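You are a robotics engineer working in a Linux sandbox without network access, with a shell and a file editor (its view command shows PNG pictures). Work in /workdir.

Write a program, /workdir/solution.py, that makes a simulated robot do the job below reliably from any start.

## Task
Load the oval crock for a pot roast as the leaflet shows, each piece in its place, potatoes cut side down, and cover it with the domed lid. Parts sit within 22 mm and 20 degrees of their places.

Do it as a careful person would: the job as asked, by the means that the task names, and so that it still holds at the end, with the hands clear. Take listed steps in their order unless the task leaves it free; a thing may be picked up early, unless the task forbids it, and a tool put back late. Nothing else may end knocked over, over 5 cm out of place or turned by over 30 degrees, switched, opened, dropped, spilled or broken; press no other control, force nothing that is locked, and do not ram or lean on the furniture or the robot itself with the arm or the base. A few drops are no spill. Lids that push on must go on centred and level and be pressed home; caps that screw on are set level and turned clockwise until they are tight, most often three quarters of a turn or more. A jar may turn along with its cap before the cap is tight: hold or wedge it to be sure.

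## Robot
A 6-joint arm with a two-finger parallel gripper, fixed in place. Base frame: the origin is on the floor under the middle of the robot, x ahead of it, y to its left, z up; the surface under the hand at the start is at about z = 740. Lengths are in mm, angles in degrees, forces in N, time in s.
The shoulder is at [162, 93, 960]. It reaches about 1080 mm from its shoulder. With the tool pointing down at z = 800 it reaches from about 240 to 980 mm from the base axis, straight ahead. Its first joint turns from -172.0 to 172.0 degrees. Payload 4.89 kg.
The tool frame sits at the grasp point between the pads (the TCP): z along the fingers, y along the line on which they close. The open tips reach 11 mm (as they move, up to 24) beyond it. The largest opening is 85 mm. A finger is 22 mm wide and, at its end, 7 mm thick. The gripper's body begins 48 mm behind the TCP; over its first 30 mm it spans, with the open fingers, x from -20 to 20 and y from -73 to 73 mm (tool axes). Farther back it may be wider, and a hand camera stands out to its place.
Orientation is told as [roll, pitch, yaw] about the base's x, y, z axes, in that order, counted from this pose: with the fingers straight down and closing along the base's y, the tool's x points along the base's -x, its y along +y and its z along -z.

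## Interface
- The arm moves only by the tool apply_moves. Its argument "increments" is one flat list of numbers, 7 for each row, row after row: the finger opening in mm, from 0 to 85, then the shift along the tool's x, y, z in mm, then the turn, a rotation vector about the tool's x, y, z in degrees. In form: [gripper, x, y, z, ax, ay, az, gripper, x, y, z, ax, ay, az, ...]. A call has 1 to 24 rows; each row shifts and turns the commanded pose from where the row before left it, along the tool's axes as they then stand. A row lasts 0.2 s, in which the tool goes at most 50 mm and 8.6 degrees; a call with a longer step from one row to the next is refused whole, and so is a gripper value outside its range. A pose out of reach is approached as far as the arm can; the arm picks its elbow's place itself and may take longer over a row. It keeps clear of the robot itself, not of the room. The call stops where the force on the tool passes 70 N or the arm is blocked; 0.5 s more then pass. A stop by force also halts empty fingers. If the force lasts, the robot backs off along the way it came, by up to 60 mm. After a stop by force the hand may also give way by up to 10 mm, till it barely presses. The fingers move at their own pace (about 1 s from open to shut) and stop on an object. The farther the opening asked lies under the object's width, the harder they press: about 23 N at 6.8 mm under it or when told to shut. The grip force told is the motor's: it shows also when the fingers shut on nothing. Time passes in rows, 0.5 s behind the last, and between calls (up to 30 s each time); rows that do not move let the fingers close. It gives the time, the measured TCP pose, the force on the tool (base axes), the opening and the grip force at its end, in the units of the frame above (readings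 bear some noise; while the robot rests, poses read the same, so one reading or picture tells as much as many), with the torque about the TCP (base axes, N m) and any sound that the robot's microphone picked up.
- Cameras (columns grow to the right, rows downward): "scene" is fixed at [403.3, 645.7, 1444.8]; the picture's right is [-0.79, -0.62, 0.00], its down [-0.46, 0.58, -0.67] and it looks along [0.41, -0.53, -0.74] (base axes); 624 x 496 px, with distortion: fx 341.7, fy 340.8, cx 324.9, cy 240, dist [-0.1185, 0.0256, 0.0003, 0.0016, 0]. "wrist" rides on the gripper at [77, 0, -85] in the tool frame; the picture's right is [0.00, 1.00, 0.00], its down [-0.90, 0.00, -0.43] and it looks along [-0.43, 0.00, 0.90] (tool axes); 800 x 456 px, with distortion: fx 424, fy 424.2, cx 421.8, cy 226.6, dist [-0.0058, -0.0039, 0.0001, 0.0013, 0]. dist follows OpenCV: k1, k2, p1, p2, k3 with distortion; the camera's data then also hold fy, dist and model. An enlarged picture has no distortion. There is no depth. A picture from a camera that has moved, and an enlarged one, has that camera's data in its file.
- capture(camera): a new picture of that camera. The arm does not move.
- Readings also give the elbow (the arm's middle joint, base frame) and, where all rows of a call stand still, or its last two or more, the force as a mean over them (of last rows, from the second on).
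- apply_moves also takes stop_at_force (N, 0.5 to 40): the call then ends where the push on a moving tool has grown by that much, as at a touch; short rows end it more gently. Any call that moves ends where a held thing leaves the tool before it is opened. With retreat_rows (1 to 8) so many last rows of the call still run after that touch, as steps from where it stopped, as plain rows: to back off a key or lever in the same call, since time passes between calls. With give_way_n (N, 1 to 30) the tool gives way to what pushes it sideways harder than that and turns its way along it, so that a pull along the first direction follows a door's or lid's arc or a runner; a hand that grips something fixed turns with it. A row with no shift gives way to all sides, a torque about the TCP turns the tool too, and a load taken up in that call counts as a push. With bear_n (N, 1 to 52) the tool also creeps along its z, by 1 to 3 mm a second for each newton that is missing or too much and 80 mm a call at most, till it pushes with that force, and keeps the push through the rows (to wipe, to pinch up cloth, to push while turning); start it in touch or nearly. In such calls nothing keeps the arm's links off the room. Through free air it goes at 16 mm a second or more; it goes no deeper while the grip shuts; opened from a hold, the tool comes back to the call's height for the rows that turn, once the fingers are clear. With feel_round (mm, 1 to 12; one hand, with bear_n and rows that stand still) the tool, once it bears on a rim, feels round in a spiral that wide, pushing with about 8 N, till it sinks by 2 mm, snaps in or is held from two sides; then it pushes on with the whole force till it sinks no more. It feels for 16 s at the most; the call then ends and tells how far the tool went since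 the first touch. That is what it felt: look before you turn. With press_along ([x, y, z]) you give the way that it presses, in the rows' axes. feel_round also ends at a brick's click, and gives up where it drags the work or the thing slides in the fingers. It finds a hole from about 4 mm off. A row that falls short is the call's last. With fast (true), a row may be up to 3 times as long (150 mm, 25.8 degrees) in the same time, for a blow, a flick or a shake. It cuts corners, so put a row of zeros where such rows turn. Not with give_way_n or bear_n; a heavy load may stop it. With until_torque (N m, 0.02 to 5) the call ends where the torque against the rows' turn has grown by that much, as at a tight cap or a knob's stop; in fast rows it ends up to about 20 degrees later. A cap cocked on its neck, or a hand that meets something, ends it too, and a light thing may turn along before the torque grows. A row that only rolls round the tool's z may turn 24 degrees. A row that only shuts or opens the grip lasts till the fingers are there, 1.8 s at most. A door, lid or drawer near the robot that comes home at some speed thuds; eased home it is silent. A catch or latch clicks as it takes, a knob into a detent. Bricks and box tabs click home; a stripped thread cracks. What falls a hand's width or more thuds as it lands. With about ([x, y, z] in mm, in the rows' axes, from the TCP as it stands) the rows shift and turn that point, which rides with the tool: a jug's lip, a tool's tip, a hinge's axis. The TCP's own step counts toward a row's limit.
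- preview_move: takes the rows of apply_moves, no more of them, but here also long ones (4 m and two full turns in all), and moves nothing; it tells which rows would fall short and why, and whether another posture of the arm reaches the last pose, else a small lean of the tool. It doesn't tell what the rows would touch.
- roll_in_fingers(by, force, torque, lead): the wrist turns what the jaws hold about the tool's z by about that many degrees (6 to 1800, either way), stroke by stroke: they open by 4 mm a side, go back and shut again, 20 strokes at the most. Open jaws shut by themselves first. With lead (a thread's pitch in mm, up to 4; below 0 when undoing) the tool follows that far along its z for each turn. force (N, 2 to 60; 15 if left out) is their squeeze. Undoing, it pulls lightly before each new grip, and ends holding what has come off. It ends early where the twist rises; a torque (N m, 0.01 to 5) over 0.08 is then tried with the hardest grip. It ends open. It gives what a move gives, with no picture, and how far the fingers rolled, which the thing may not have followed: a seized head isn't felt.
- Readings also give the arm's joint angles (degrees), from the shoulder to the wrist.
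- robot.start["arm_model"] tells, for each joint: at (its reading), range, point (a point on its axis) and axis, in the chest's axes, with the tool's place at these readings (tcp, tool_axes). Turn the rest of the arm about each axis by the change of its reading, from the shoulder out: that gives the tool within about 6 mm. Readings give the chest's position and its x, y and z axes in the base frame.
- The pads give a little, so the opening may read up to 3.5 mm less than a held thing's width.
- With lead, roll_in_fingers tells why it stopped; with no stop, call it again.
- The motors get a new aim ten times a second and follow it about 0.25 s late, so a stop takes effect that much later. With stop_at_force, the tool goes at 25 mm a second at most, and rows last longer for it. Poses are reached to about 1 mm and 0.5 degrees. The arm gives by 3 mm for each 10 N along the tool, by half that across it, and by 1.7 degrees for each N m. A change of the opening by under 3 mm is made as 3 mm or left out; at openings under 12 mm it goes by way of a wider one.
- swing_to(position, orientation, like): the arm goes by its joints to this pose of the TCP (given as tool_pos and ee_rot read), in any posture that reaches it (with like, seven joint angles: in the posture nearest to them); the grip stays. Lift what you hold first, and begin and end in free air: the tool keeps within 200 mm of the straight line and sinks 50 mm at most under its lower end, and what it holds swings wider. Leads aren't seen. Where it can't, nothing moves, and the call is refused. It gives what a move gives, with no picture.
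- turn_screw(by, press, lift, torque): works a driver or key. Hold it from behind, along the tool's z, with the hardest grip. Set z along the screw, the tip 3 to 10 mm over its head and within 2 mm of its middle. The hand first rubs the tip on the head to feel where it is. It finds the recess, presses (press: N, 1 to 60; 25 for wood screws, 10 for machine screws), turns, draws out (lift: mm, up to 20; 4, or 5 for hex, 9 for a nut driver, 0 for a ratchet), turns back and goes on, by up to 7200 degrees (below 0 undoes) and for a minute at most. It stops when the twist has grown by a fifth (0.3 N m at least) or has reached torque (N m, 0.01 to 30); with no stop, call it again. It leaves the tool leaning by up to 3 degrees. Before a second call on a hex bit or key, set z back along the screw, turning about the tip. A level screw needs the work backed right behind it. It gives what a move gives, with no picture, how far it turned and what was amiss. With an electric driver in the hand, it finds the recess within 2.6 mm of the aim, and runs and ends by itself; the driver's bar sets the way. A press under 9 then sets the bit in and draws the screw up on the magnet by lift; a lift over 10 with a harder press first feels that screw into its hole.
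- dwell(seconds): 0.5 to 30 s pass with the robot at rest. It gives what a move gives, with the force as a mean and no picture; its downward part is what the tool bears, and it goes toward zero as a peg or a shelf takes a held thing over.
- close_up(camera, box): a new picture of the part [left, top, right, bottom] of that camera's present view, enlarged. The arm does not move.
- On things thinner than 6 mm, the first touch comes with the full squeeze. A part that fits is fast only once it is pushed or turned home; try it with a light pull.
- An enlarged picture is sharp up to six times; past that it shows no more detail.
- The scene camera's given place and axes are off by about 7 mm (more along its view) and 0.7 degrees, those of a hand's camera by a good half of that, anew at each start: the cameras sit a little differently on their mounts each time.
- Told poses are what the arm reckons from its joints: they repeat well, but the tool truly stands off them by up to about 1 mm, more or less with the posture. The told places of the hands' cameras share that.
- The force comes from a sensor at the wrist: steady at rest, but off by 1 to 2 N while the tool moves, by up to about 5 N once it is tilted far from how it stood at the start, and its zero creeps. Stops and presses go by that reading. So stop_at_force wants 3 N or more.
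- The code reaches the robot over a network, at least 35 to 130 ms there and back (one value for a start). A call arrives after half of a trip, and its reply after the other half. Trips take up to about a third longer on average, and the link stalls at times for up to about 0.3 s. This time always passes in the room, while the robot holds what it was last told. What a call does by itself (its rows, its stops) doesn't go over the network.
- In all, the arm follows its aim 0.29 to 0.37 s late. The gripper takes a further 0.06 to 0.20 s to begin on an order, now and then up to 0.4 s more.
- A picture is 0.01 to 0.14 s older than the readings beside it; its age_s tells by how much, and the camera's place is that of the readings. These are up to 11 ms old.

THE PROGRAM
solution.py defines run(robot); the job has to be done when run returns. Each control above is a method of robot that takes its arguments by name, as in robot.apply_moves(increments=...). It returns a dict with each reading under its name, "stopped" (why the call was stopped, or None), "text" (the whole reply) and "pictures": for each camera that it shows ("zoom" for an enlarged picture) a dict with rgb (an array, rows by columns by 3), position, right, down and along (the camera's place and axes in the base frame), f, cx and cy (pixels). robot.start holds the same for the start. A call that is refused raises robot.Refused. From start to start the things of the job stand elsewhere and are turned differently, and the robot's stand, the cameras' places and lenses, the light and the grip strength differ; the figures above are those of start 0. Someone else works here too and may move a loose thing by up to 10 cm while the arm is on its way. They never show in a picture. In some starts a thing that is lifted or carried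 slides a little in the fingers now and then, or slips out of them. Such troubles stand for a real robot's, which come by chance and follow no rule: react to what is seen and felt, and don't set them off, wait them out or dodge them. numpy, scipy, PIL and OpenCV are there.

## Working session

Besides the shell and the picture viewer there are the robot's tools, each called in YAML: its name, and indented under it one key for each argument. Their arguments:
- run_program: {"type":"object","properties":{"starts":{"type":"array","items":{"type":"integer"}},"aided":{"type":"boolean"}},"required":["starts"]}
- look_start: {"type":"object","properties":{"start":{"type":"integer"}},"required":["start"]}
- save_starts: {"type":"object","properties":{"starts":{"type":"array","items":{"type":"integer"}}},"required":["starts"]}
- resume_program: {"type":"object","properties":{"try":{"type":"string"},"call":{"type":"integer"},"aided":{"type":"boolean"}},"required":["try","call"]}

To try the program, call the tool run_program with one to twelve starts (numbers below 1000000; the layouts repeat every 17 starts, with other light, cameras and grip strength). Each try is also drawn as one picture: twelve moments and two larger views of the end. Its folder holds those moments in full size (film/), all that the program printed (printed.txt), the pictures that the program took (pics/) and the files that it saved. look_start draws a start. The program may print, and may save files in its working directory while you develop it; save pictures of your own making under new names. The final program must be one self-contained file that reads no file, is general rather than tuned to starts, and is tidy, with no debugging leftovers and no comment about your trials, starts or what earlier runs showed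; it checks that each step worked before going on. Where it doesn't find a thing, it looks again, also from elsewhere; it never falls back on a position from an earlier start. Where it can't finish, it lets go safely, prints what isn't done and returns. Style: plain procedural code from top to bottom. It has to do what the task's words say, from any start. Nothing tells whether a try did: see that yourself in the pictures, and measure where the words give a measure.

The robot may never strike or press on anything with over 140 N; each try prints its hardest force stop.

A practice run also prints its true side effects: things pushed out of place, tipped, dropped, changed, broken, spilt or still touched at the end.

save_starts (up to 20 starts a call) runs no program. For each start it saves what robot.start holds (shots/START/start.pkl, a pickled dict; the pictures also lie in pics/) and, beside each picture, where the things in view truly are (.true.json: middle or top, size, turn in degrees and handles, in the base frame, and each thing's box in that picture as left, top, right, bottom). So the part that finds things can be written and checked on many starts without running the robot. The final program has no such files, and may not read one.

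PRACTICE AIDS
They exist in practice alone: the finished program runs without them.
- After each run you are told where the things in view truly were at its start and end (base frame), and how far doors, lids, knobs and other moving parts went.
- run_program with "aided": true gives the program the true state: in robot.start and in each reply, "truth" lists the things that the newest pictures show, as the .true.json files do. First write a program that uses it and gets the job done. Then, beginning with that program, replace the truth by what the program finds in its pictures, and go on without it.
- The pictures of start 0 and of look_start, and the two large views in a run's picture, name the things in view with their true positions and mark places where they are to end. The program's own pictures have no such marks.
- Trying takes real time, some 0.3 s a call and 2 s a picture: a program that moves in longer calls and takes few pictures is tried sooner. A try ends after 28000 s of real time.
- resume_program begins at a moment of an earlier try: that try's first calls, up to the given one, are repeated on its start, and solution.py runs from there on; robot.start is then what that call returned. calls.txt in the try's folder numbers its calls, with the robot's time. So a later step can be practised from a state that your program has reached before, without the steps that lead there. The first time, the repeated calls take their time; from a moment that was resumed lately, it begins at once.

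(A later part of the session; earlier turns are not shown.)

```bash
cd /workdir && sed -n 1060,1576p solution.py
```

```text
        spans = (12, 9, 7, 5, 4, 3, 3) if len(views) > 1 else (8, 6, 4, 3, 3)
        free = best_of([fit(start, views, FREE, spans) for start in starts])
        free["quality"] -= (lean_of(free) / 400 if rocks and len(views) > 1 else .1) + .25 * floats(world, free)
        thing = best_of([thing, free])
    thing["quality"] *= bool(coloured_as(kind, thing))
    return thing


def is_known(world, piece):
    """Whether a find is just a known piece, seen at another depth or taken for another kind."""
    if (levels_under(piece, height_map(small_pieces(world)), .8) > piece["centre"][2] + 2).mean() > .3:
        return True
    rays = unit(np.array([view["position"] for view in piece["views"]]) - piece["centre"])
    for known in small_pieces(world):
        in_line = np.median(np.linalg.norm(np.cross(known["centre"] - piece["centre"], rays), axis=1)) < 17
        if apart(known, piece) < 15 or in_line and coloured_as(known["kind"], piece):
            return True
    return False


def discover(world, views, centre, reach, kinds, least):
    """Add the small pieces of these kinds that the views show round the centre, on the table or higher up."""
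    high = widened(height_map([world["crock"]] + all_of(world, "roast")), 10) > SEAT
    found = []
    for level in (TABLE + 20, TABLE + 85):
        grid = grid_round(centre, reach, 2.0, level)
        tops = [top_view(some, grid) for some in ([views] if len(views) > 3 else np.reshape(views, (-1, 1)))]
        if level < SEAT:  # a piece that lies against a known one shows better with that one greyed out
            known = height_at(widened(height_map(small_pieces(world)), 4), grid) > TABLE
            tops += [(channels * np.float32(1 - known[..., None] * (1, 0, 0)), seen) for channels, seen in tops]
        for kind in kinds:
            taken = [thing["centre"] for thing in all_of(world, family(kind))]
            for spot in np.vstack([spots(kind, grid, *top) for top in tops]):
                borne = level < SEAT or height_at(high, spot) and kind != "upturned potato"
                if borne and all(np.linalg.norm(spot - other) > 12 for other in taken):
                    taken.append(spot)
                    yaws = range(0, PERIODS.get(kind, 1), 30 if kind == "butter" else 45)
                    tries = [fit(new_thing(kind, spot - 6 * UP, yaw), views, FLAT) for yaw in yaws]
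                    found.append(settle(world, best_of(tries), views))
    for piece in sorted(found, key=lambda piece: -piece["quality"] + .03 * (piece["kind"] in TUMBLES)):
        sure = piece["quality"] > least + .22 * (piece["kind"] == "upturned potato")
        if sure and family(piece["kind"]) in missing(world) and not is_known(world, piece):
            world["things"].append(piece)


def discover_large(world, kind, views, centre, reach):
    """Add the roast or the lid, if the views show it round the centre."""
    levels = (TABLE + 10, FLOOR + 16) if kind == "roast" else (TABLE, SEAT)
    found = [find_large(kind, views, np.r_[centre[:2], level + half_height(kind)], reach, range(0, 180, 10), 4.0)
             for level in levels]
    best = best_of([settle(world, thing, views) for thing in found])
    if best["quality"] > GOOD:
        world["things"].append(best)


def confirm(world, thing, views):
    """Fit a known thing anew, or forget it if it is not there. Gives whether it is."""
    seen = settle(world, thing, views)
    there = seen["quality"] > (GOOD if apart(seen, thing) > 5 else GOOD - .2)
    if there:
        thing.update(seen)
    else:
        forget(world, thing)
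    return there


def missing(world):
    return [kind for kind, places in STEPS.items() if len(all_of(world, kind)) < len(places)]


def seek_large(world, views, centre, reach):
    for kind in ("roast", "lid"):
        if kind in missing(world):
            discover_large(world, kind, views, centre, reach)


def seek(world, views, centre, reach):
    """Seek in the views whatever is missing, however it may lie."""
    seek_large(world, views, centre, reach)
    kinds = [kind for kind in COLOURS if family(kind) in missing(world)]
    if kinds:
        discover(world, views, centre, reach, kinds, GOOD)
    mark_work_area(world)


def orient(world, crock):
    """Take the crock's place and its short axis as the table's origin and its direction away from the robot."""
    world["origin"] = np.r_[crock["centre"][:2], TABLE + 10]
    world["away"] = crock["axes"][:, 1] * np.sign(crock["axes"][:, 1] @ crock["centre"])


def find_crock(world):
    """Look over the table from high up until the crock shows. Gives it, or None."""
    views = []
    for bearings, pitch in (((-35, 0, 35), -5), ((70, 18, -18, -70), -15)):
        for bearing in bearings:
            travel(world, unwrapped([*(SHOULDER + turn(bearing * UP) @ (440, 0, 240)), 0, pitch, bearing]))
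            views.append(snap(world))
        crock = find_large("crock", views, [650, 0, TABLE + 36], 650, range(0, 180, 10))
        if crock["quality"] > .3:
            orient(world, crock)
            views.append(look_at(world, crock["centre"], 480))
            crock = fit(crock, views[-1:], FLAT + (0, 0, 15, 0, 0, 0), (16, 12, 9, 6, 4, 4))
            if crock["quality"] > GOOD:
                crock = dict(set_on(crock, TABLE), views=views)
                calibrate([crock], world["mount"])
                return crock, views
    return None, views


# Where to look from the crock, as (to the left, behind, the picture's turn).
FOOD_LOOKS = ((-240, -210, 0), (-240, 0, -60), (-240, 190, 0), (-480, 190, 60), (-480, 0, 0), (-480, -210, 60))
MORE_LOOKS = ((-620, -100, 90), (-620, 150, 90), (-360, 280, 0), (-360, -100, 90), (0, -260, 0), (0, 190, 90),
              (260, 150, 0), (260, -200, 0), (520, 0, 0))


def look_over(world, looks, distance):
    return [look_at(world, on_table(world, u, v), distance, across=turn(twist * UP) @ world["away"])
            for u, v, twist in looks]


def survey(world):
    """Find the crock, all that stands round it and how the camera sits. Gives whether the crock was found."""
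    crock, views = find_crock(world)
    if crock is None:
        return False
    world["crock"], world["things"] = crock, [crock]
    orient(world, crock)
    views += look_over(world, ((400, -80, 0), (0, 60, 0), (0, -120, 70)), 500) + look_over(world, FOOD_LOOKS, 380)

    left = np.degrees(np.arctan2(world["away"][0], -world["away"][1]))
    for kind, u, v, level, yaw in (("board", -400, -70, 5, 90), ("tray", 0, -250, 5, 0), ("leaflet", 0, 230, 0, 180)):
        centre = np.r_[on_table(world, u, v)[:2], TABLE + level]
        thing = find_large(kind, views, centre, 160, left + yaw + np.arange(-24, 25, 4))
        if thing["quality"] > .4:
            world["things"].append(thing)
    crock.update(fit(crock, views, FLAT))
    upright = [kind for kind in COLOURS if kind not in TUMBLES]
    discover(world, views[-7:], on_table(world, -380, -30), 480, upright, .72)
    marks = [thing for thing in world["things"] if len(thing["views"]) > 1 and thing["kind"] != "leaflet"]
    calibrate(marks, world["mount"])

    world["things"] = [thing for thing in world["things"] if thing["kind"] not in COLOURS]
    for thing in world["things"]:
        thing.update(fit(thing, views, FLAT))
    discover_large(world, "roast", views[-9:], on_table(world, 0, -250), 200)
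    discover_large(world, "lid", views[-10:], on_table(world, 400, -80), 200)
    discover(world, views[-7:], on_table(world, -380, -30), 480, upright, .72)
    mark_work_area(world)
    return True


def as_expected(world, thing, views):
    seen = settle(world, thing, views)
    return seen["quality"] > GOOD and apart(seen, thing) < 8 and lean_of(seen) < 10


def inspect_crock(world):
    """Look into the crock, from more sides if anything is amiss, and bring it and what it holds up to date."""
    crock = world["crock"]
    for distance in (400, 520):
        views = [look_at(world, np.r_[crock["centre"][:2], FLOOR + 20], distance, across=crock["axes"][:, 0])]
        seen = fit(crock, views, FLAT)
        if seen["quality"] < .75:
            again = find_large("crock", views, crock["centre"], 160, heading(crock["axes"]) + np.arange(-40, 41, 8))
            seen = best_of([seen, again])
        if seen["quality"] > GOOD:
            break
    else:
        seen = dict(crock)
    contents = [thing for kind in STEPS for thing in all_of(world, kind) if in_crock(world, thing["centre"])]
    change = seen["axes"] @ crock["axes"].T
    for thing in contents:
        thing.update(centre=seen["centre"] + change @ (thing["centre"] - crock["centre"]), axes=change @ thing["axes"])
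    crock.update(seen)
    middle = np.r_[crock["centre"][:2], FLOOR + 20]
    contents.sort(key=lambda thing: thing["kind"] != "roast")
    if missing(world) or not all(covered(world, thing) or as_expected(world, thing, views) for thing in contents):
        views += [look_at(world, middle, 400, .36 * turn(angle * UP) @ world["away"] - UP, crock["axes"][:, 0])
                  for angle in (-60, 60)]
    seek_large(world, views, crock["centre"], 240)
    for thing in [thing for thing in contents if not covered(world, thing)]:
        confirm(world, thing, views)
    seek(world, views, crock["centre"], 240)


def covered(world, thing):
    """Whether the roast or the lid lies over a thing in the crock."""
    covers = ["lid"] * (thing["kind"] != "lid") + ["roast"] * (thing["kind"] == "onion")
    return any(in_crock(world, cover["centre"]) for kind in covers for cover in all_of(world, kind))


def inspect_spot(world, point):
    """Look at a spot from above and from two sides, and bring what lies round it up to date."""
    point = np.r_[point[:2], TABLE + 15]
    if in_crock(world, point):
        inspect_crock(world)
        return
    sights = [-UP] + [.6 * turn(angle * UP) @ inward_at(world, point) - UP for angle in (-50, 50)]
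    views = [look_at(world, point, 400, sight) for sight in sights]
    for thing in all_of(world, "tray") + all_of(world, "board"):
        if np.linalg.norm(thing["centre"] - point) < 150 and fit(thing, views, FLAT)["quality"] < GOOD:
            yaws = heading(thing["axes"]) + np.arange(-40, 41, 5)
            again = find_large(thing["kind"], views, thing["centre"], 130, yaws)
            thing.update(again if again["quality"] > GOOD else {})
    for thing in list(world["things"]):
        near = np.linalg.norm(thing["centre"] - point) < 130
        sunk = in_crock(world, thing["centre"]) and thing["centre"][2] < SEAT
        if near and family(thing["kind"]) in STEPS and not sunk:
            confirm(world, thing, views)
    seek(world, views, point, 260)


def search(world, kind):
    """Look for a missing thing in the crock, all over the table and under the crock's rim. Gives whether it shows."""
    count = len(all_of(world, kind))
    inspect_crock(world)
    looks = [(on_table(world, u, v), -UP, turn(twist * UP) @ world["away"]) for u, v, twist in FOOD_LOOKS + MORE_LOOKS]
    if kind in COLOURS:
        foot = [on_table(world, -175 * np.cos(a), -145 * np.sin(a)) for a in np.radians(np.arange(-60, 241, 60))]
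        looks += [(point, .8 * inward_at(world, point) - UP, None) for point in foot]
    for point, sight, across in looks if kind in COLOURS else looks[::-1]:
        if len(all_of(world, kind)) > count:
            break
        seek(world, [look_at(world, point, 400 if kind in COLOURS else 520, sight, across)], point, 330)
        if len(all_of(world, kind)) > count:
            found = all_of(world, kind)[-1]
            forget(world, found)
            inspect_spot(world, found["centre"])
    return len(all_of(world, kind)) > count


# ---------------------------------------------------------------- the job

def places_of(world, kind):
    """The kind's places as they now lie, each as a thing standing there."""
    crock = world["crock"]
    roasts = [roast for roast in all_of(world, "roast") if in_crock(world, roast["centre"])]
    base = roasts[0] if kind in ON_ROAST and roasts else crock
    yaw = heading(base["axes"])
    level = {"roast": FLOOR + 16, "lid": SEAT}.get(kind, FLOOR)
    places = [new_thing(kind, base["centre"] + turn(yaw * UP) @ (u, v, 0), yaw + twist) for u, v, twist in STEPS[kind]]
    if base is not crock:
        return [set_on(place, levels_under(place, height_map([base]), .5).max()) for place in places]
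    return [set_on(place, level) for place in places]


def sits_at(piece, place):
    kind = place["kind"]
    room, angle = (5.5, 6) if kind == "lid" else (15, 14)
    twist = wrap(heading(piece["axes"]) - heading(place["axes"]), PERIODS[kind]) if kind in PERIODS else 0
    return (piece["kind"] == kind and apart(piece, place) < room
            and abs(twist) < angle and lean_of(piece) < (15 if kind in ON_ROAST else 7))


def work_left(world, kind):
    """The kind's empty places, and its pieces that are in none."""
    pieces, places = all_of(world, kind), places_of(world, kind)
    return ([place for place in places if not any(sits_at(piece, place) for piece in pieces)],
            [piece for piece in pieces if not any(sits_at(piece, place) for place in places)])


def steps_left(world):
    return [kind for kind in STEPS if "crock" not in world or work_left(world, kind)[0]]


def stages_for(world, piece, heights):
    """Targets on free spots, each with the costs of letting go there.

    A tumbled piece is turned upright, or else laid as it is where the hand can come at it steeply.
    """
    kind, stages = piece["kind"], []
    ways = [(family(kind), 30, 14), (kind, 0, 40)] if kind in TUMBLES else [(kind, 0, 14)]
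    for spot in free_spots(world, piece, 4 if kind in TUMBLES else 1):
        for lying, clear, detour in ways:
            for yaw in range(0, min(PERIODS.get(lying, 1), 180), 45):
                target = set_on(new_thing(lying, spot, yaw), spot[2] + clear)
                costs = rate_holds(world, target, heights, RELEASE, False)[0]
                later = costs[HOLDS[:, 1] >= 55].min() if lying in TUMBLES else 0
                stages.append((target, costs + detour + later, True))
    return stages


def plan_move(world, piece, places):
    """Choose a grip and a target: one of the places, or a free spot for a change of grip or for turning it upright.

    Gives a dict of what was chosen, or None if the piece cannot be gripped.
    """
    kind, heights = piece["kind"], obstacles(world, piece)
    if kind in COLOURS and kind not in ON_ROAST:
        places = [] if kind in TUMBLES else [roomiest(place, heights) for place in places]
    targets = [(place, rate_holds(world, place, heights, RELEASE, False)[0], False) for place in places]
    if kind in COLOURS and not piece.get("staged"):
        targets += stages_for(world, piece, heights)
    plans = []
    for slant, aside in approaches_to(world, piece):
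        heights = obstacles(world, piece, slant)
        for spare, extra in ((16, 0), (8, 4)):
            costs, positions, widths = rate_holds(world, piece, heights, spare, True, slant, aside)
            costs += extra + 3 * np.linalg.norm(slant) + .5 * abs(aside)
            for target, release_costs, staging in targets:
                cost, grip, release = best_pair(kind, target["kind"] != kind, costs, release_costs)
                if np.isfinite(cost) and (staging or not aside):
                    plans.append({"cost": cost, "strain": costs[grip], "release": release,
                                  "pose": pose_of(positions[grip], piece["axes"] @ HOLD_AXES[grip]),
                                  "approach": approach_to(piece, slant), "width": widths[grip], "spare": spare,
                                  "target": target, "staging": staging})
    return min(plans, key=lambda plan: plan["cost"], default=None)


def aim(world, piece):
    """From just over a piece, fit it again. Gives how far it has shifted and turned, or None if it is gone."""
    view = snap(world)
    knob = fit(knob_of(piece), [view], FLAT) if piece["kind"] == "lid" else None
    if knob and knob["quality"] > GOOD:
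        seen = dict(piece, centre=piece["centre"] + knob["centre"] - knob_of(piece)["centre"], quality=knob["quality"])
    elif support(piece, view)[0] < 20:
        return np.zeros(3), 0
    else:
        seen = fit(piece, [view], FLAT)
        if lean_of(piece) > 1 and seen["quality"] > GOOD - .1 and apart(seen, piece) < 5:
            seen = fit(seen, [view] + piece["views"], FREE, (5, 4, 3, 3))
    if seen["quality"] < GOOD - .1 or apart(seen, piece) > 12:
        return None
    shift, twist = seen["centre"] - piece["centre"], wrap(heading(seen["axes"]) - heading(piece["axes"]))
    piece.update(seen)
    return shift, twist * (piece["kind"] in PERIODS)


def holding(world, width):
    """Whether the thing is still in the hand. Butter is held too lightly for the squeeze to tell."""
    held = world["held"]
    return bool(held) and (family(held["kind"]) == "butter" or world["squeeze"] > .7) and abs(world["gap"] - width) < 9


def grip(world, kind, width):
    """Close on a piece step by step, until the squeeze just holds it. Gives whether the fingers met it.

    Butter needs finer steps than the fingers can make at once, so they open a little in between.
    The opening asked has to stay within 1.5 mm of its width, or they would snap shut by 3 mm more.
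    """
    fine, least = family(kind) == "butter", GRIPS[kind][5]
    for under in np.arange(0, 6, .4) if fine else (2.5, 5.7, 8.9):
        if fine and under > 0:
            set_fingers(world, width + 4)
        set_fingers(world, width - under)
        if world["squeeze"] > least:
            break
    return world["squeeze"] > min(least, 1) and abs(world["gap"] - width) < 9


def pick(world, piece, plan):
    """Grip the piece as planned and lift it. Gives whether it is in the hand."""
    pose, approach = plan["pose"], plan["approach"]
    world["opening"] = min(plan["width"] + plan["spare"], 85.0)
    if not travel(world, within_reach(raised(pose, approach)[None])[0]):
        world["failed"].append(pose)
        return False
    change = aim(world, piece)
    if change is None:
        return False
    pose, back = within_reach(np.array([pose + np.r_[change[0], 0, 0, change[1]]]))[0], unit(approach)
    go_straight(world, raised(pose, .7 * approach), 15)
    steps = np.vstack([paced(np.array([world["pose"], raised(pose, 5 * back)]), 5), raised(pose, 2.5 * back), pose])
    if follow(world, steps, stop_at_force=5) and (world["pose"] - pose)[:3] @ back < 4:
        go_straight(world, raised(world["pose"], 1.5 * back), 5)
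    if (world["pose"] - pose)[:3] @ back < 5.5:
        if grip(world, piece["kind"], plan["width"]):
            forget(world, piece)
            take_in_hand(world, piece)
            plan.update(pose=world["pose"], width=max(plan["width"], world["gap"] - 2))
            if not go_straight(world, raised(world["pose"], approach - 15 * back), 8) and holding(world, plan["width"]):
                return True
            world["held"] = None
        set_fingers(world, plan["width"] + plan["spare"])
    world["failed"].append(pose)
    go_straight(world, raised(world["pose"], approach), 15)
    return False


def release_pose(world, target, hold):
    """The pose at which the held thing stands on the target, with the hand in that hold of it.

    A piece that is being turned upright goes as low as the steep hand can, and tips over from there.
    """
    held, axes = world["held"], target["axes"] @ HOLD_AXES[hold]
    piece = set_on(dict(held, centre=target["centre"], axes=axes @ held["axes"]), points_of(target)[:, 2].min())
    pose = pose_of(piece["centre"] - axes @ held["centre"], axes)
    if held["kind"] != target["kind"]:
        pose[2] = clear_levels(world, pose[None], widened(obstacles(world), 2))[0] - 13
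    return pose


def set_down(world, pose, width):
    """Lower the held thing until it rests at the pose, let go and rise. Gives whether it went so.

    The lid is let go just over its seat, as pressing it there would shove the crock.
    """
    start = world["pose"]
    short, beyond = {"roast": (14, 6), "lid": (20, -2.5)}.get(world["held"]["kind"], (14, 2.5))
    over, near = np.r_[pose[:2], start[2], pose[3:]], raised(pose, 7 * UP)
    steps = np.vstack([paced(within_reach(np.linspace(over, near, 8)), 5),
                       paced(np.array([near, raised(pose, -beyond * UP)]), 1.3)])
    if not go_straight(world, over, 15):
        follow(world, steps, stop_at_force=4)
    rests = bool(world["held"]) and world["pose"][2] < pose[2] + short
    if rests:
        piece = carried(world)
        if piece["kind"] not in TUMBLES:
            world["things"].append(new_thing(piece["kind"], piece["centre"], heading(piece["axes"])))
        world["held"] = None
        set_fingers(world, width + RELEASE)
    go_straight(world, np.r_[world["pose"][:2], start[2], world["pose"][3:]], 15)
    return rests


def put(world, plan):
    """Carry the held thing to the plan's target and set it down. Gives whether it went so."""
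    pose = release_pose(world, plan["target"], plan["release"])
    if not travel(world, raised(pose, 30 * UP), stay_high=True) or not holding(world, plan["width"]):
        return False
    if not set_down(world, pose, plan["width"]):
        world["failed"].append(pose)
        return False
    return True


def let_go(world):
    """Lower a thing that is still in the hand until it touches, open the fingers and rise."""
    if world["held"]:
        start, drop = world["pose"], points_of(carried(world))[:, 2].min() - TABLE
        go_straight(world, raised(start, -drop * UP), 5, stop_at_force=4)
        world["held"] = None
        set_fingers(world, world["gap"] + RELEASE)
        go_straight(world, start, 15)


def move(world, piece, plan):
    """One attempt to bring a piece to the plan's target, and a look at what came of it."""
    origin = piece["centre"].copy()
    if not pick(world, piece, plan):
        forget(world, piece)
        inspect_spot(world, origin)
        return
    if put(world, plan):
        if plan["staging"] and piece["kind"] not in TUMBLES:
            world["things"][-1]["staged"] = True
        inspect_spot(world, plan["target"]["centre"])
        return
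    if world["held"] and travel(world, raised(plan["pose"], 30 * UP), stay_high=True):
        set_down(world, plan["pose"], plan["width"])
    let_go(world)
    last = world["pose"][:3]
    inspect_spot(world, last)
    if missing(world) and not in_crock(world, last * (1, 1, 0) + (TABLE + 15) * UP):
        inspect_crock(world)


def next_move(world, kind):
    """The piece to move next and its plan, or None.

    What lies astray in the crock comes first, from the top down; if it is hemmed in, its neighbours do.
    """
    places, pieces = work_left(world, kind)
    strays = [piece for other in STEPS if other in COLOURS for piece in work_left(world, other)[1]
              if in_crock(world, piece["centre"]) and not covered(world, piece)]
    pieces.sort(key=lambda piece: (not piece.get("staged"), points_of(piece)[:, 2].max() < TABLE + 35,
                                   -np.linalg.norm(piece["centre"] - SHOULDER)))
    for stray in sorted(strays, key=lambda piece: -piece["centre"][2]):
        plan = plan_move(world, stray, places if family(stray["kind"]) == kind else [])
        choices = [(stray, plan)]
        if not plan or plan["strain"] > 15:
            choices += [(piece, plan_move(world, piece, [])) for piece in small_pieces(world)
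                        if 0 < apart(piece, stray) < 75 and not covered(world, piece)]
        choices = [(piece, plan) for piece, plan in choices if plan]
        if choices:
            return choices[np.argmin([plan["strain"] + .2 * apart(piece, stray) for piece, plan in choices])]
    for piece in pieces:
        plan = plan_move(world, piece, places)
        if plan:
            return piece, plan
    return None


def load(world):
    """Fill the places in the leaflet's order. Gives the kinds that are not done."""
    attempts = dict.fromkeys(STEPS, 0)
    while True:
        undone = steps_left(world)
        if not undone or attempts[undone[0]] > 8 + 3 * len(STEPS[undone[0]]):
            return undone
        kind = undone[0]
        attempts[kind] += 1
        lost = [large for large in ("lid", "roast") if large in missing(world)]
        if not all(search(world, large) for large in lost):  # unseen, these could stand in the hand's way
            return undone
        chosen, pieces = next_move(world, kind), work_left(world, kind)[1]
        if chosen:
            move(world, *chosen)
        elif pieces:
            forget(world, pieces[0])
            inspect_spot(world, pieces[0]["centre"])
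        elif not search(world, kind):
            return undone


def run(robot):
    world = {"robot": robot, "opening": 85.0, "held": None, "mount": np.zeros(6), "things": [], "failed": [],
             "outside": np.zeros(CELLS, np.float32)}
    note(world, robot.start)
    try:
        undone = load(world) if survey(world) else list(STEPS)
    except robot.Refused as refusal:
        print(f"The robot refused a call: {refusal}")
        let_go(world)
        undone = steps_left(world)
    print("Not done: " + ", ".join(undone) if undone else "The crock is loaded and covered.")
```

run_program:
  starts: [64,65,66,67,73,76]

```text
start 64: the program ran to its end; ended at 818 s after 339 calls; force stops 0; side effects: none; picture: runs/045_start64/film.png
truly, at the start (base frame, mm): oval crock middle [823.0, 399.0, 776.0], turned -88.0 degrees; tied roast middle [590.0, 402.0, 779.0], turned -85.0 degrees; domed lid middle [734.0, 813.0, 783.0], turned -81.0 degrees; onion slice middle [909.0, 92.0, 758.0], turned -100.0 degrees; onion slice middle [906.0, -5.0, 758.0], turned -92.0 degrees; onion slice middle [946.0, -89.0, 758.0], turned 39.0 degrees; potato half middle [506.0, -97.0, 751.0], turned 59.0 degrees; potato half middle [522.0, 155.0, 751.0], turned -117.0 degrees; potato half middle [853.0, -166.0, 758.0], turned 55.0 degrees; potato half middle [675.0, -60.0, 761.0], turned -139.0 degrees; potato half middle [606.0, 69.0, 761.0], turned 112.0 degrees; potato half middle [676.0, 32.0, 761.0], turned -89.0 degrees; carrot slice middle [842.0, 3.0, 760.0], turned -97.0 degrees; carrot slice middle [658.0, -193.0, 750.0], turned 171.0 degrees; carrot slice middle [800.0, 63.0, 760.0], turned -160.0 degrees; carrot slice middle [750.0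, 36.0, 760.0], turned -91.0 degrees
truly, at the end (base frame, mm): oval crock middle [823.0, 399.0, 776.0], turned -88.0 degrees; tied roast middle [823.0, 400.0, 791.0], turned -87.0 degrees; domed lid middle [823.0, 398.0, 843.0], turned -178.0 degrees; onion slice middle [829.0, 340.0, 754.0], turned -76.0 degrees; potato half middle [880.0, 489.0, 757.0], turned 128.0 degrees; potato half middle [762.0, 484.0, 757.0], turned -158.0 degrees; potato half middle [904.0, 401.0, 757.0], turned 100.0 degrees; potato half middle [744.0, 398.0, 757.0], turned -102.0 degrees; potato half middle [886.0, 315.0, 757.0], turned 80.0 degrees; potato half middle [768.0, 312.0, 757.0], turned -41.0 degrees; carrot slice middle [901.0, 448.0, 756.0], turned -35.0 degrees; carrot slice middle [744.0, 443.0, 756.0], turned 155.0 degrees; carrot slice middle [745.0, 355.0, 756.0], turned -109.0 degrees; carrot slice middle [902.0, 356.0, 756.0], turned -65.0 degrees; celery piece middle [820.0, 515.0, 754.0], turned -89.0 degrees; celery piece middle [827.0, 285.0, 754.0], turned -89.0 degrees
The crock is loaded and covered.

start 65: the program ran to its end; ended at 833 s after 329 calls; force stops 0; side effects: none; picture: runs/045_start65/film.png
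truly, at the start (base frame, mm): oval crock middle [819.0, 242.0, 776.0], turned -91.0 degrees; tied roast middle [583.0, 230.0, 779.0], turned -85.0 degrees; domed lid middle [780.0, 673.0, 783.0], turned -94.0 degrees; onion slice middle [909.0, -58.0, 758.0], turned -100.0 degrees; onion slice middle [965.0, -278.0, 755.0], turned -135.0 degrees; onion slice middle [828.0, -205.0, 758.0], turned -173.0 degrees; potato half middle [574.0, -314.0, 758.0], turned 142.0 degrees; potato half middle [931.0, -139.0, 761.0], turned 59.0 degrees; potato half middle [690.0, -22.0, 761.0], turned 155.0 degrees; potato half middle [662.0, -291.0, 761.0], turned 24.0 degrees; potato half middle [530.0, -24.0, 751.0], turned -68.0 degrees; potato half middle [676.0, -118.0, 761.0], turned -89.0 degrees; carrot slice middle [735.0, -278.0, 760.0], turned -127.0 degrees; carrot slice middle [612.0, -181.0, 760.0], turned -30.0 degrees; carrot slice middle [627.0, 46.0, 750.0], turned -55.0 degrees; carrot slice middle [750.0, -114.0, 760.0], turned -91.0 degrees
truly, at the end (base frame, mm): oval crock middle [819.0, 242.0, 776.0], turned -91.0 degrees; tied roast middle [821.0, 241.0, 791.0], turned -91.0 degrees; domed lid middle [820.0, 243.0, 843.0], turned 180.0 degrees; onion slice middle [820.0, 182.0, 754.0], turned -79.0 degrees; onion slice middle [821.0, 305.0, 754.0], turned -79.0 degrees; onion slice middle [822.0, 243.0, 754.0], turned -98.0 degrees; potato half middle [880.0, 153.0, 757.0], turned -173.0 degrees; potato half middle [901.0, 241.0, 757.0], turned 82.0 degrees; potato half middle [881.0, 330.0, 757.0], turned -152.0 degrees; potato half middle [740.0, 244.0, 757.0], turned 71.0 degrees; potato half middle [761.0, 329.0, 757.0], turned -88.0 degrees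; potato half middle [760.0, 157.0, 757.0], turned -32.0 degrees; carrot slice middle [741.0, 290.0, 756.0], turned -82.0 degrees; carrot slice middle [898.0, 196.0, 756.0], turned 19.0 degrees; carrot slice middle [899.0, 288.0, 756.0], turned -66.0 degrees; carrot slice middle [740.0, 198.0, 756.0], turned -73.0 degrees
The crock is loaded and covered.

start 66: the program ran to its end; ended at 784 s after 335 calls; force stops 0; side effects: none; picture: runs/045_start66/film.png
truly, at the start (base frame, mm): oval crock middle [847.0, 330.0, 776.0], turned -90.0 degrees; tied roast middle [578.0, 374.0, 779.0], turned -87.0 degrees; domed lid middle [766.0, 744.0, 783.0], turned -99.0 degrees; onion slice middle [909.0, 42.0, 758.0], turned -100.0 degrees; onion slice middle [968.0, -115.0, 754.0], turned -46.0 degrees; onion slice middle [843.0, -207.0, 757.0], turned 126.0 degrees; potato half middle [669.0, -130.0, 761.0], turned -26.0 degrees; potato half middle [576.0, 18.0, 761.0], turned -89.0 degrees; potato half middle [530.0, 97.0, 751.0], turned 44.0 degrees; potato half middle [625.0, 168.0, 751.0], turned -45.0 degrees; potato half middle [762.0, -184.0, 761.0], turned 58.0 degrees; potato half middle [676.0, -18.0, 761.0], turned -89.0 degrees; carrot slice middle [834.0, 39.0, 760.0], turned 140.0 degrees; carrot slice middle [684.0, -213.0, 756.0], turned 105.0 degrees; carrot slice middle [548.0, 184.0, 750.0], turned 143.0 degrees; carrot slice middle [750.0, -14.0, 760.0], turned -91.0 degrees
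truly, at the end (base frame, mm): oval crock middle [847.0, 330.0, 776.0], turned -90.0 degrees; tied roast middle [848.0, 326.0, 791.0], turned -91.0 degrees; domed lid middle [848.0, 330.0, 843.0], turned 179.0 degrees; onion slice middle [848.0, 392.0, 754.0], turned -45.0 degrees; onion slice middle [847.0, 331.0, 754.0], turned 4.0 degrees; onion slice middle [846.0, 269.0, 754.0], turned -136.0 degrees; potato half middle [788.0, 244.0, 757.0], turned 39.0 degrees; potato half middle [928.0, 332.0, 757.0], turned -64.0 degrees; potato half middle [905.0, 417.0, 757.0], turned 76.0 degrees; potato half middle [788.0, 416.0, 757.0], turned -83.0 degrees; potato half middle [765.0, 330.0, 757.0], turned 91.0 degrees; potato half middle [905.0, 244.0, 757.0], turned -111.0 degrees; carrot slice middle [767.0, 285.0, 756.0], turned 130.0 degrees; carrot slice middle [925.0, 283.0, 756.0], turned 155.0 degrees; carrot slice middle [768.0, 375.0, 756.0], turned 155.0 degrees; carrot slice middle [925.0, 377.0, 756.0], turned -95.0 degrees
The crock is loaded and covered.

start 67: the program ran to its end; ended at 790 s after 339 calls; force stops 0; side effects: none; picture: runs/045_start67/film.png
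truly, at the start (base frame, mm): oval crock middle [904.0, -127.0, 776.0], turned -135.0 degrees; tied roast middle [745.0, 53.0, 779.0], turned -140.0 degrees; domed lid middle [1116.0, 194.0, 783.0], turned -139.0 degrees; onion slice middle [743.0, -401.0, 758.0], turned -145.0 degrees; onion slice middle [693.0, -502.0, 758.0], turned 102.0 degrees; onion slice middle [815.0, -514.0, 748.0], turned 18.0 degrees; potato half middle [643.0, -64.0, 758.0], turned 69.0 degrees; potato half middle [410.0, -270.0, 761.0], turned 143.0 degrees; potato half middle [496.0, -100.0, 751.0], turned 167.0 degrees; potato half middle [415.0, -466.0, 751.0], turned -142.0 degrees; potato half middle [457.0, -315.0, 761.0], turned -119.0 degrees; potato half middle [536.0, -278.0, 761.0], turned -134.0 degrees; carrot slice middle [545.0, -61.0, 750.0], turned 133.0 degrees; carrot slice middle [285.0, -319.0, 750.0], turned -47.0 degrees; carrot slice middle [604.0, -150.0, 750.0], turned 54.0 degrees; carrot slice middle [591.0, -328.0, 760.0], turned -136.0 degrees
truly, at the end (base frame, mm): oval crock middle [904.0, -127.0, 776.0], turned -135.0 degrees; tied roast middle [904.0, -128.0, 791.0], turned -135.0 degrees; domed lid middle [904.0, -127.0, 843.0], turned 134.0 degrees; onion slice middle [906.0, -127.0, 754.0], turned -97.0 degrees; onion slice middle [862.0, -171.0, 754.0], turned 126.0 degrees; onion slice middle [950.0, -84.0, 754.0], turned 47.0 degrees; potato half middle [848.0, -71.0, 757.0], turned 50.0 degrees; potato half middle [1007.0, -109.0, 757.0], turned -167.0 degrees; potato half middle [960.0, -185.0, 757.0], turned 177.0 degrees; potato half middle [800.0, -145.0, 757.0], turned -32.0 degrees; potato half middle [924.0, -24.0, 757.0],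 turned -148.0 degrees; potato half middle [884.0, -228.0, 757.0], turned -176.0 degrees; carrot slice middle [992.0, -151.0, 756.0], turned -29.0 degrees; carrot slice middle [925.0, -215.0, 756.0], turned 35.0 degrees; carrot slice middle [881.0, -38.0, 756.0], turned -74.0 degrees; carrot slice middle [817.0, -103.0, 756.0], turned -158.0 degrees
The crock is loaded and covered.

start 73: the program ran to its end; ended at 728 s after 314 calls; force stops 0; side effects: none; picture: runs/045_start73/film.png
truly, at the start (base frame, mm): oval crock middle [524.0, -63.0, 776.0], turned -91.0 degrees; tied roast middle [298.0, -23.0, 779.0], turned -85.0 degrees; domed lid middle [461.0, 336.0, 783.0], turned -92.0 degrees; onion slice middle [609.0, -358.0, 758.0], turned -100.0 degrees; onion slice middle [763.0, -457.0, 748.0], turned 11.0 degrees; onion slice middle [595.0, -486.0, 758.0], turned 160.0 degrees; potato half middle [228.0, -604.0, 751.0], turned 106.0 degrees; potato half middle [314.0, -212.0, 751.0], turned -173.0 degrees; potato half middle [381.0, -492.0, 761.0], turned 138.0 degrees; potato half middle [292.0, -494.0, 761.0], turned 153.0 degrees; potato half middle [233.0, -222.0, 751.0], turned 147.0 degrees; potato half middle [376.0, -418.0, 761.0], turned -89.0 degrees; carrot slice middle [219.0, -454.0, 750.0], turned 7.0 degrees; carrot slice middle [693.0, -550.0, 750.0], turned 27.0 degrees; carrot slice middle [231.0, -397.0, 750.0], turned 14.0 degrees; carrot slice middle [450.0, -414.0, 760.0], turned -91.0 degrees
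truly, at the end (base frame, mm): oval crock middle [524.0, -63.0, 776.0], turned -91.0 degrees; tied roast middle [525.0, -61.0, 791.0], turned 90.0 degrees; domed lid middle [524.0, -61.0, 843.0], turned 179.0 degrees; onion slice middle [525.0, -124.0, 754.0], turned 24.0 degrees; potato half middle [605.0, -63.0, 757.0], turned -151.0 degrees; potato half middle [584.0, 24.0, 757.0], turned -70.0 degrees; potato half middle [583.0, -148.0, 757.0], turned 170.0 degrees; potato half middle [444.0, -60.0, 757.0], turned -142.0 degrees; potato half middle [465.0, -147.0, 757.0], turned -93.0 degrees; potato half middle [469.0, 32.0, 757.0], turned -61.0 degrees; carrot slice middle [444.0, -108.0, 756.0], turned 133.0 degrees; carrot slice middle [444.0, -17.0, 756.0], turned 54.0 degrees; carrot slice middle [603.0, -109.0, 756.0], turned -171.0 degrees; carrot slice middle [604.0, -17.0, 756.0], turned 16.0 degrees; celery piece middle [526.0, 54.0, 754.0], turned -91.0 degrees; celery piece middle [524.0, -178.0, 754.0], turned -91.0 degrees
The crock is loaded and covered.

start 76: the program ran to its end; ended at 743 s after 342 calls; force stops 0; side effects: none; picture: runs/045_start76/film.png
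truly, at the start (base frame, mm): oval crock middle [591.0, 5.0, 776.0], turned -89.0 degrees; tied roast middle [335.0, -8.0, 779.0], turned -87.0 degrees; domed lid middle [511.0, 391.0, 783.0], turned -91.0 degrees; onion slice middle [659.0, -308.0, 758.0], turned -100.0 degrees; onion slice middle [859.0, -384.0, 748.0], turned 100.0 degrees; onion slice middle [666.0, -545.0, 758.0], turned 94.0 degrees; potato half middle [493.0, -303.0, 761.0], turned -89.0 degrees; potato half middle [298.0, -432.0, 758.0], turned -41.0 degrees; potato half middle [390.0, -213.0, 751.0], turned -10.0 degrees; potato half middle [584.0, -304.0, 761.0], turned 155.0 degrees; potato half middle [292.0, -181.0, 751.0], turned -68.0 degrees; potato half middle [426.0, -368.0, 761.0], turned -89.0 degrees; carrot slice middle [282.0, -360.0, 750.0], turned 83.0 degrees; carrot slice middle [314.0, -580.0, 750.0], turned 27.0 degrees; carrot slice middle [739.0, -312.0, 750.0], turned -153.0 degrees; carrot slice middle [500.0, -364.0, 760.0], turned -91.0 degrees
truly, at the end (base frame, mm): oval crock middle [591.0, 5.0, 776.0], turned -89.0 degrees; tied roast middle [593.0, 4.0, 791.0], turned -89.0 degrees; domed lid middle [592.0, 6.0, 843.0], turned -180.0 degrees; onion slice middle [595.0, -60.0, 754.0], turned 75.0 degrees; potato half middle [512.0, 4.0, 757.0], turned -52.0 degrees; potato half middle [530.0, 92.0, 757.0], turned 74.0 degrees; potato half middle [648.0, 92.0, 757.0], turned 80.0 degrees; potato half middle [671.0, 6.0, 757.0], turned -173.0 degrees; potato half middle [534.0, -83.0, 757.0], turned 28.0 degrees; potato half middle [652.0, -80.0, 757.0], turned -62.0 degrees; carrot slice middle [672.0, -41.0, 756.0], turned 120.0 degrees; carrot slice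 middle [513.0, -43.0, 756.0], turned -173.0 degrees; carrot slice middle [511.0, 48.0, 756.0], turned -169.0 degrees; carrot slice middle [669.0, 53.0, 756.0], turned -56.0 degrees; celery piece middle [589.0, 120.0, 754.0], turned -89.0 degrees; celery piece middle [595.0, -111.0, 754.0], turned -89.0 degrees
The crock is loaded and covered.
```

```bash
cd /workdir; python3 tmp/ends.py 045; cat tmp/ends.py
```

```text
# ends.py RUNPREFIX... : last look before the lid and the last look, per start; and end errors from nothing but pictures
import sys,glob,cv2,numpy as np
ims=[]
for pre in sys.argv[1:]:
  for d in sorted(glob.glob(f'/workdir/runs/{pre}*'),key=lambda d:int(d.split('start')[1])):
    ps=sorted(glob.glob(d+'/pics/*_wrist.png'),key=lambda p:int(p.split('/')[-1].split('_')[0]))
    im=cv2.imread(ps[-1]);im=np.clip(im*1.3,0,255).astype(np.uint8)[0:400,170:670].copy()
    cv2.putText(im,d.split('/')[-1],(4,16),0,.55,(0,255,255),1);ims.append(im)
while len(ims)%3: ims.append(0*ims[0])
cv2.imwrite('/workdir/tmp/a.png',np.vstack([np.hstack(ims[i:i+3]) for i in range(0,len(ims),3)]))
```

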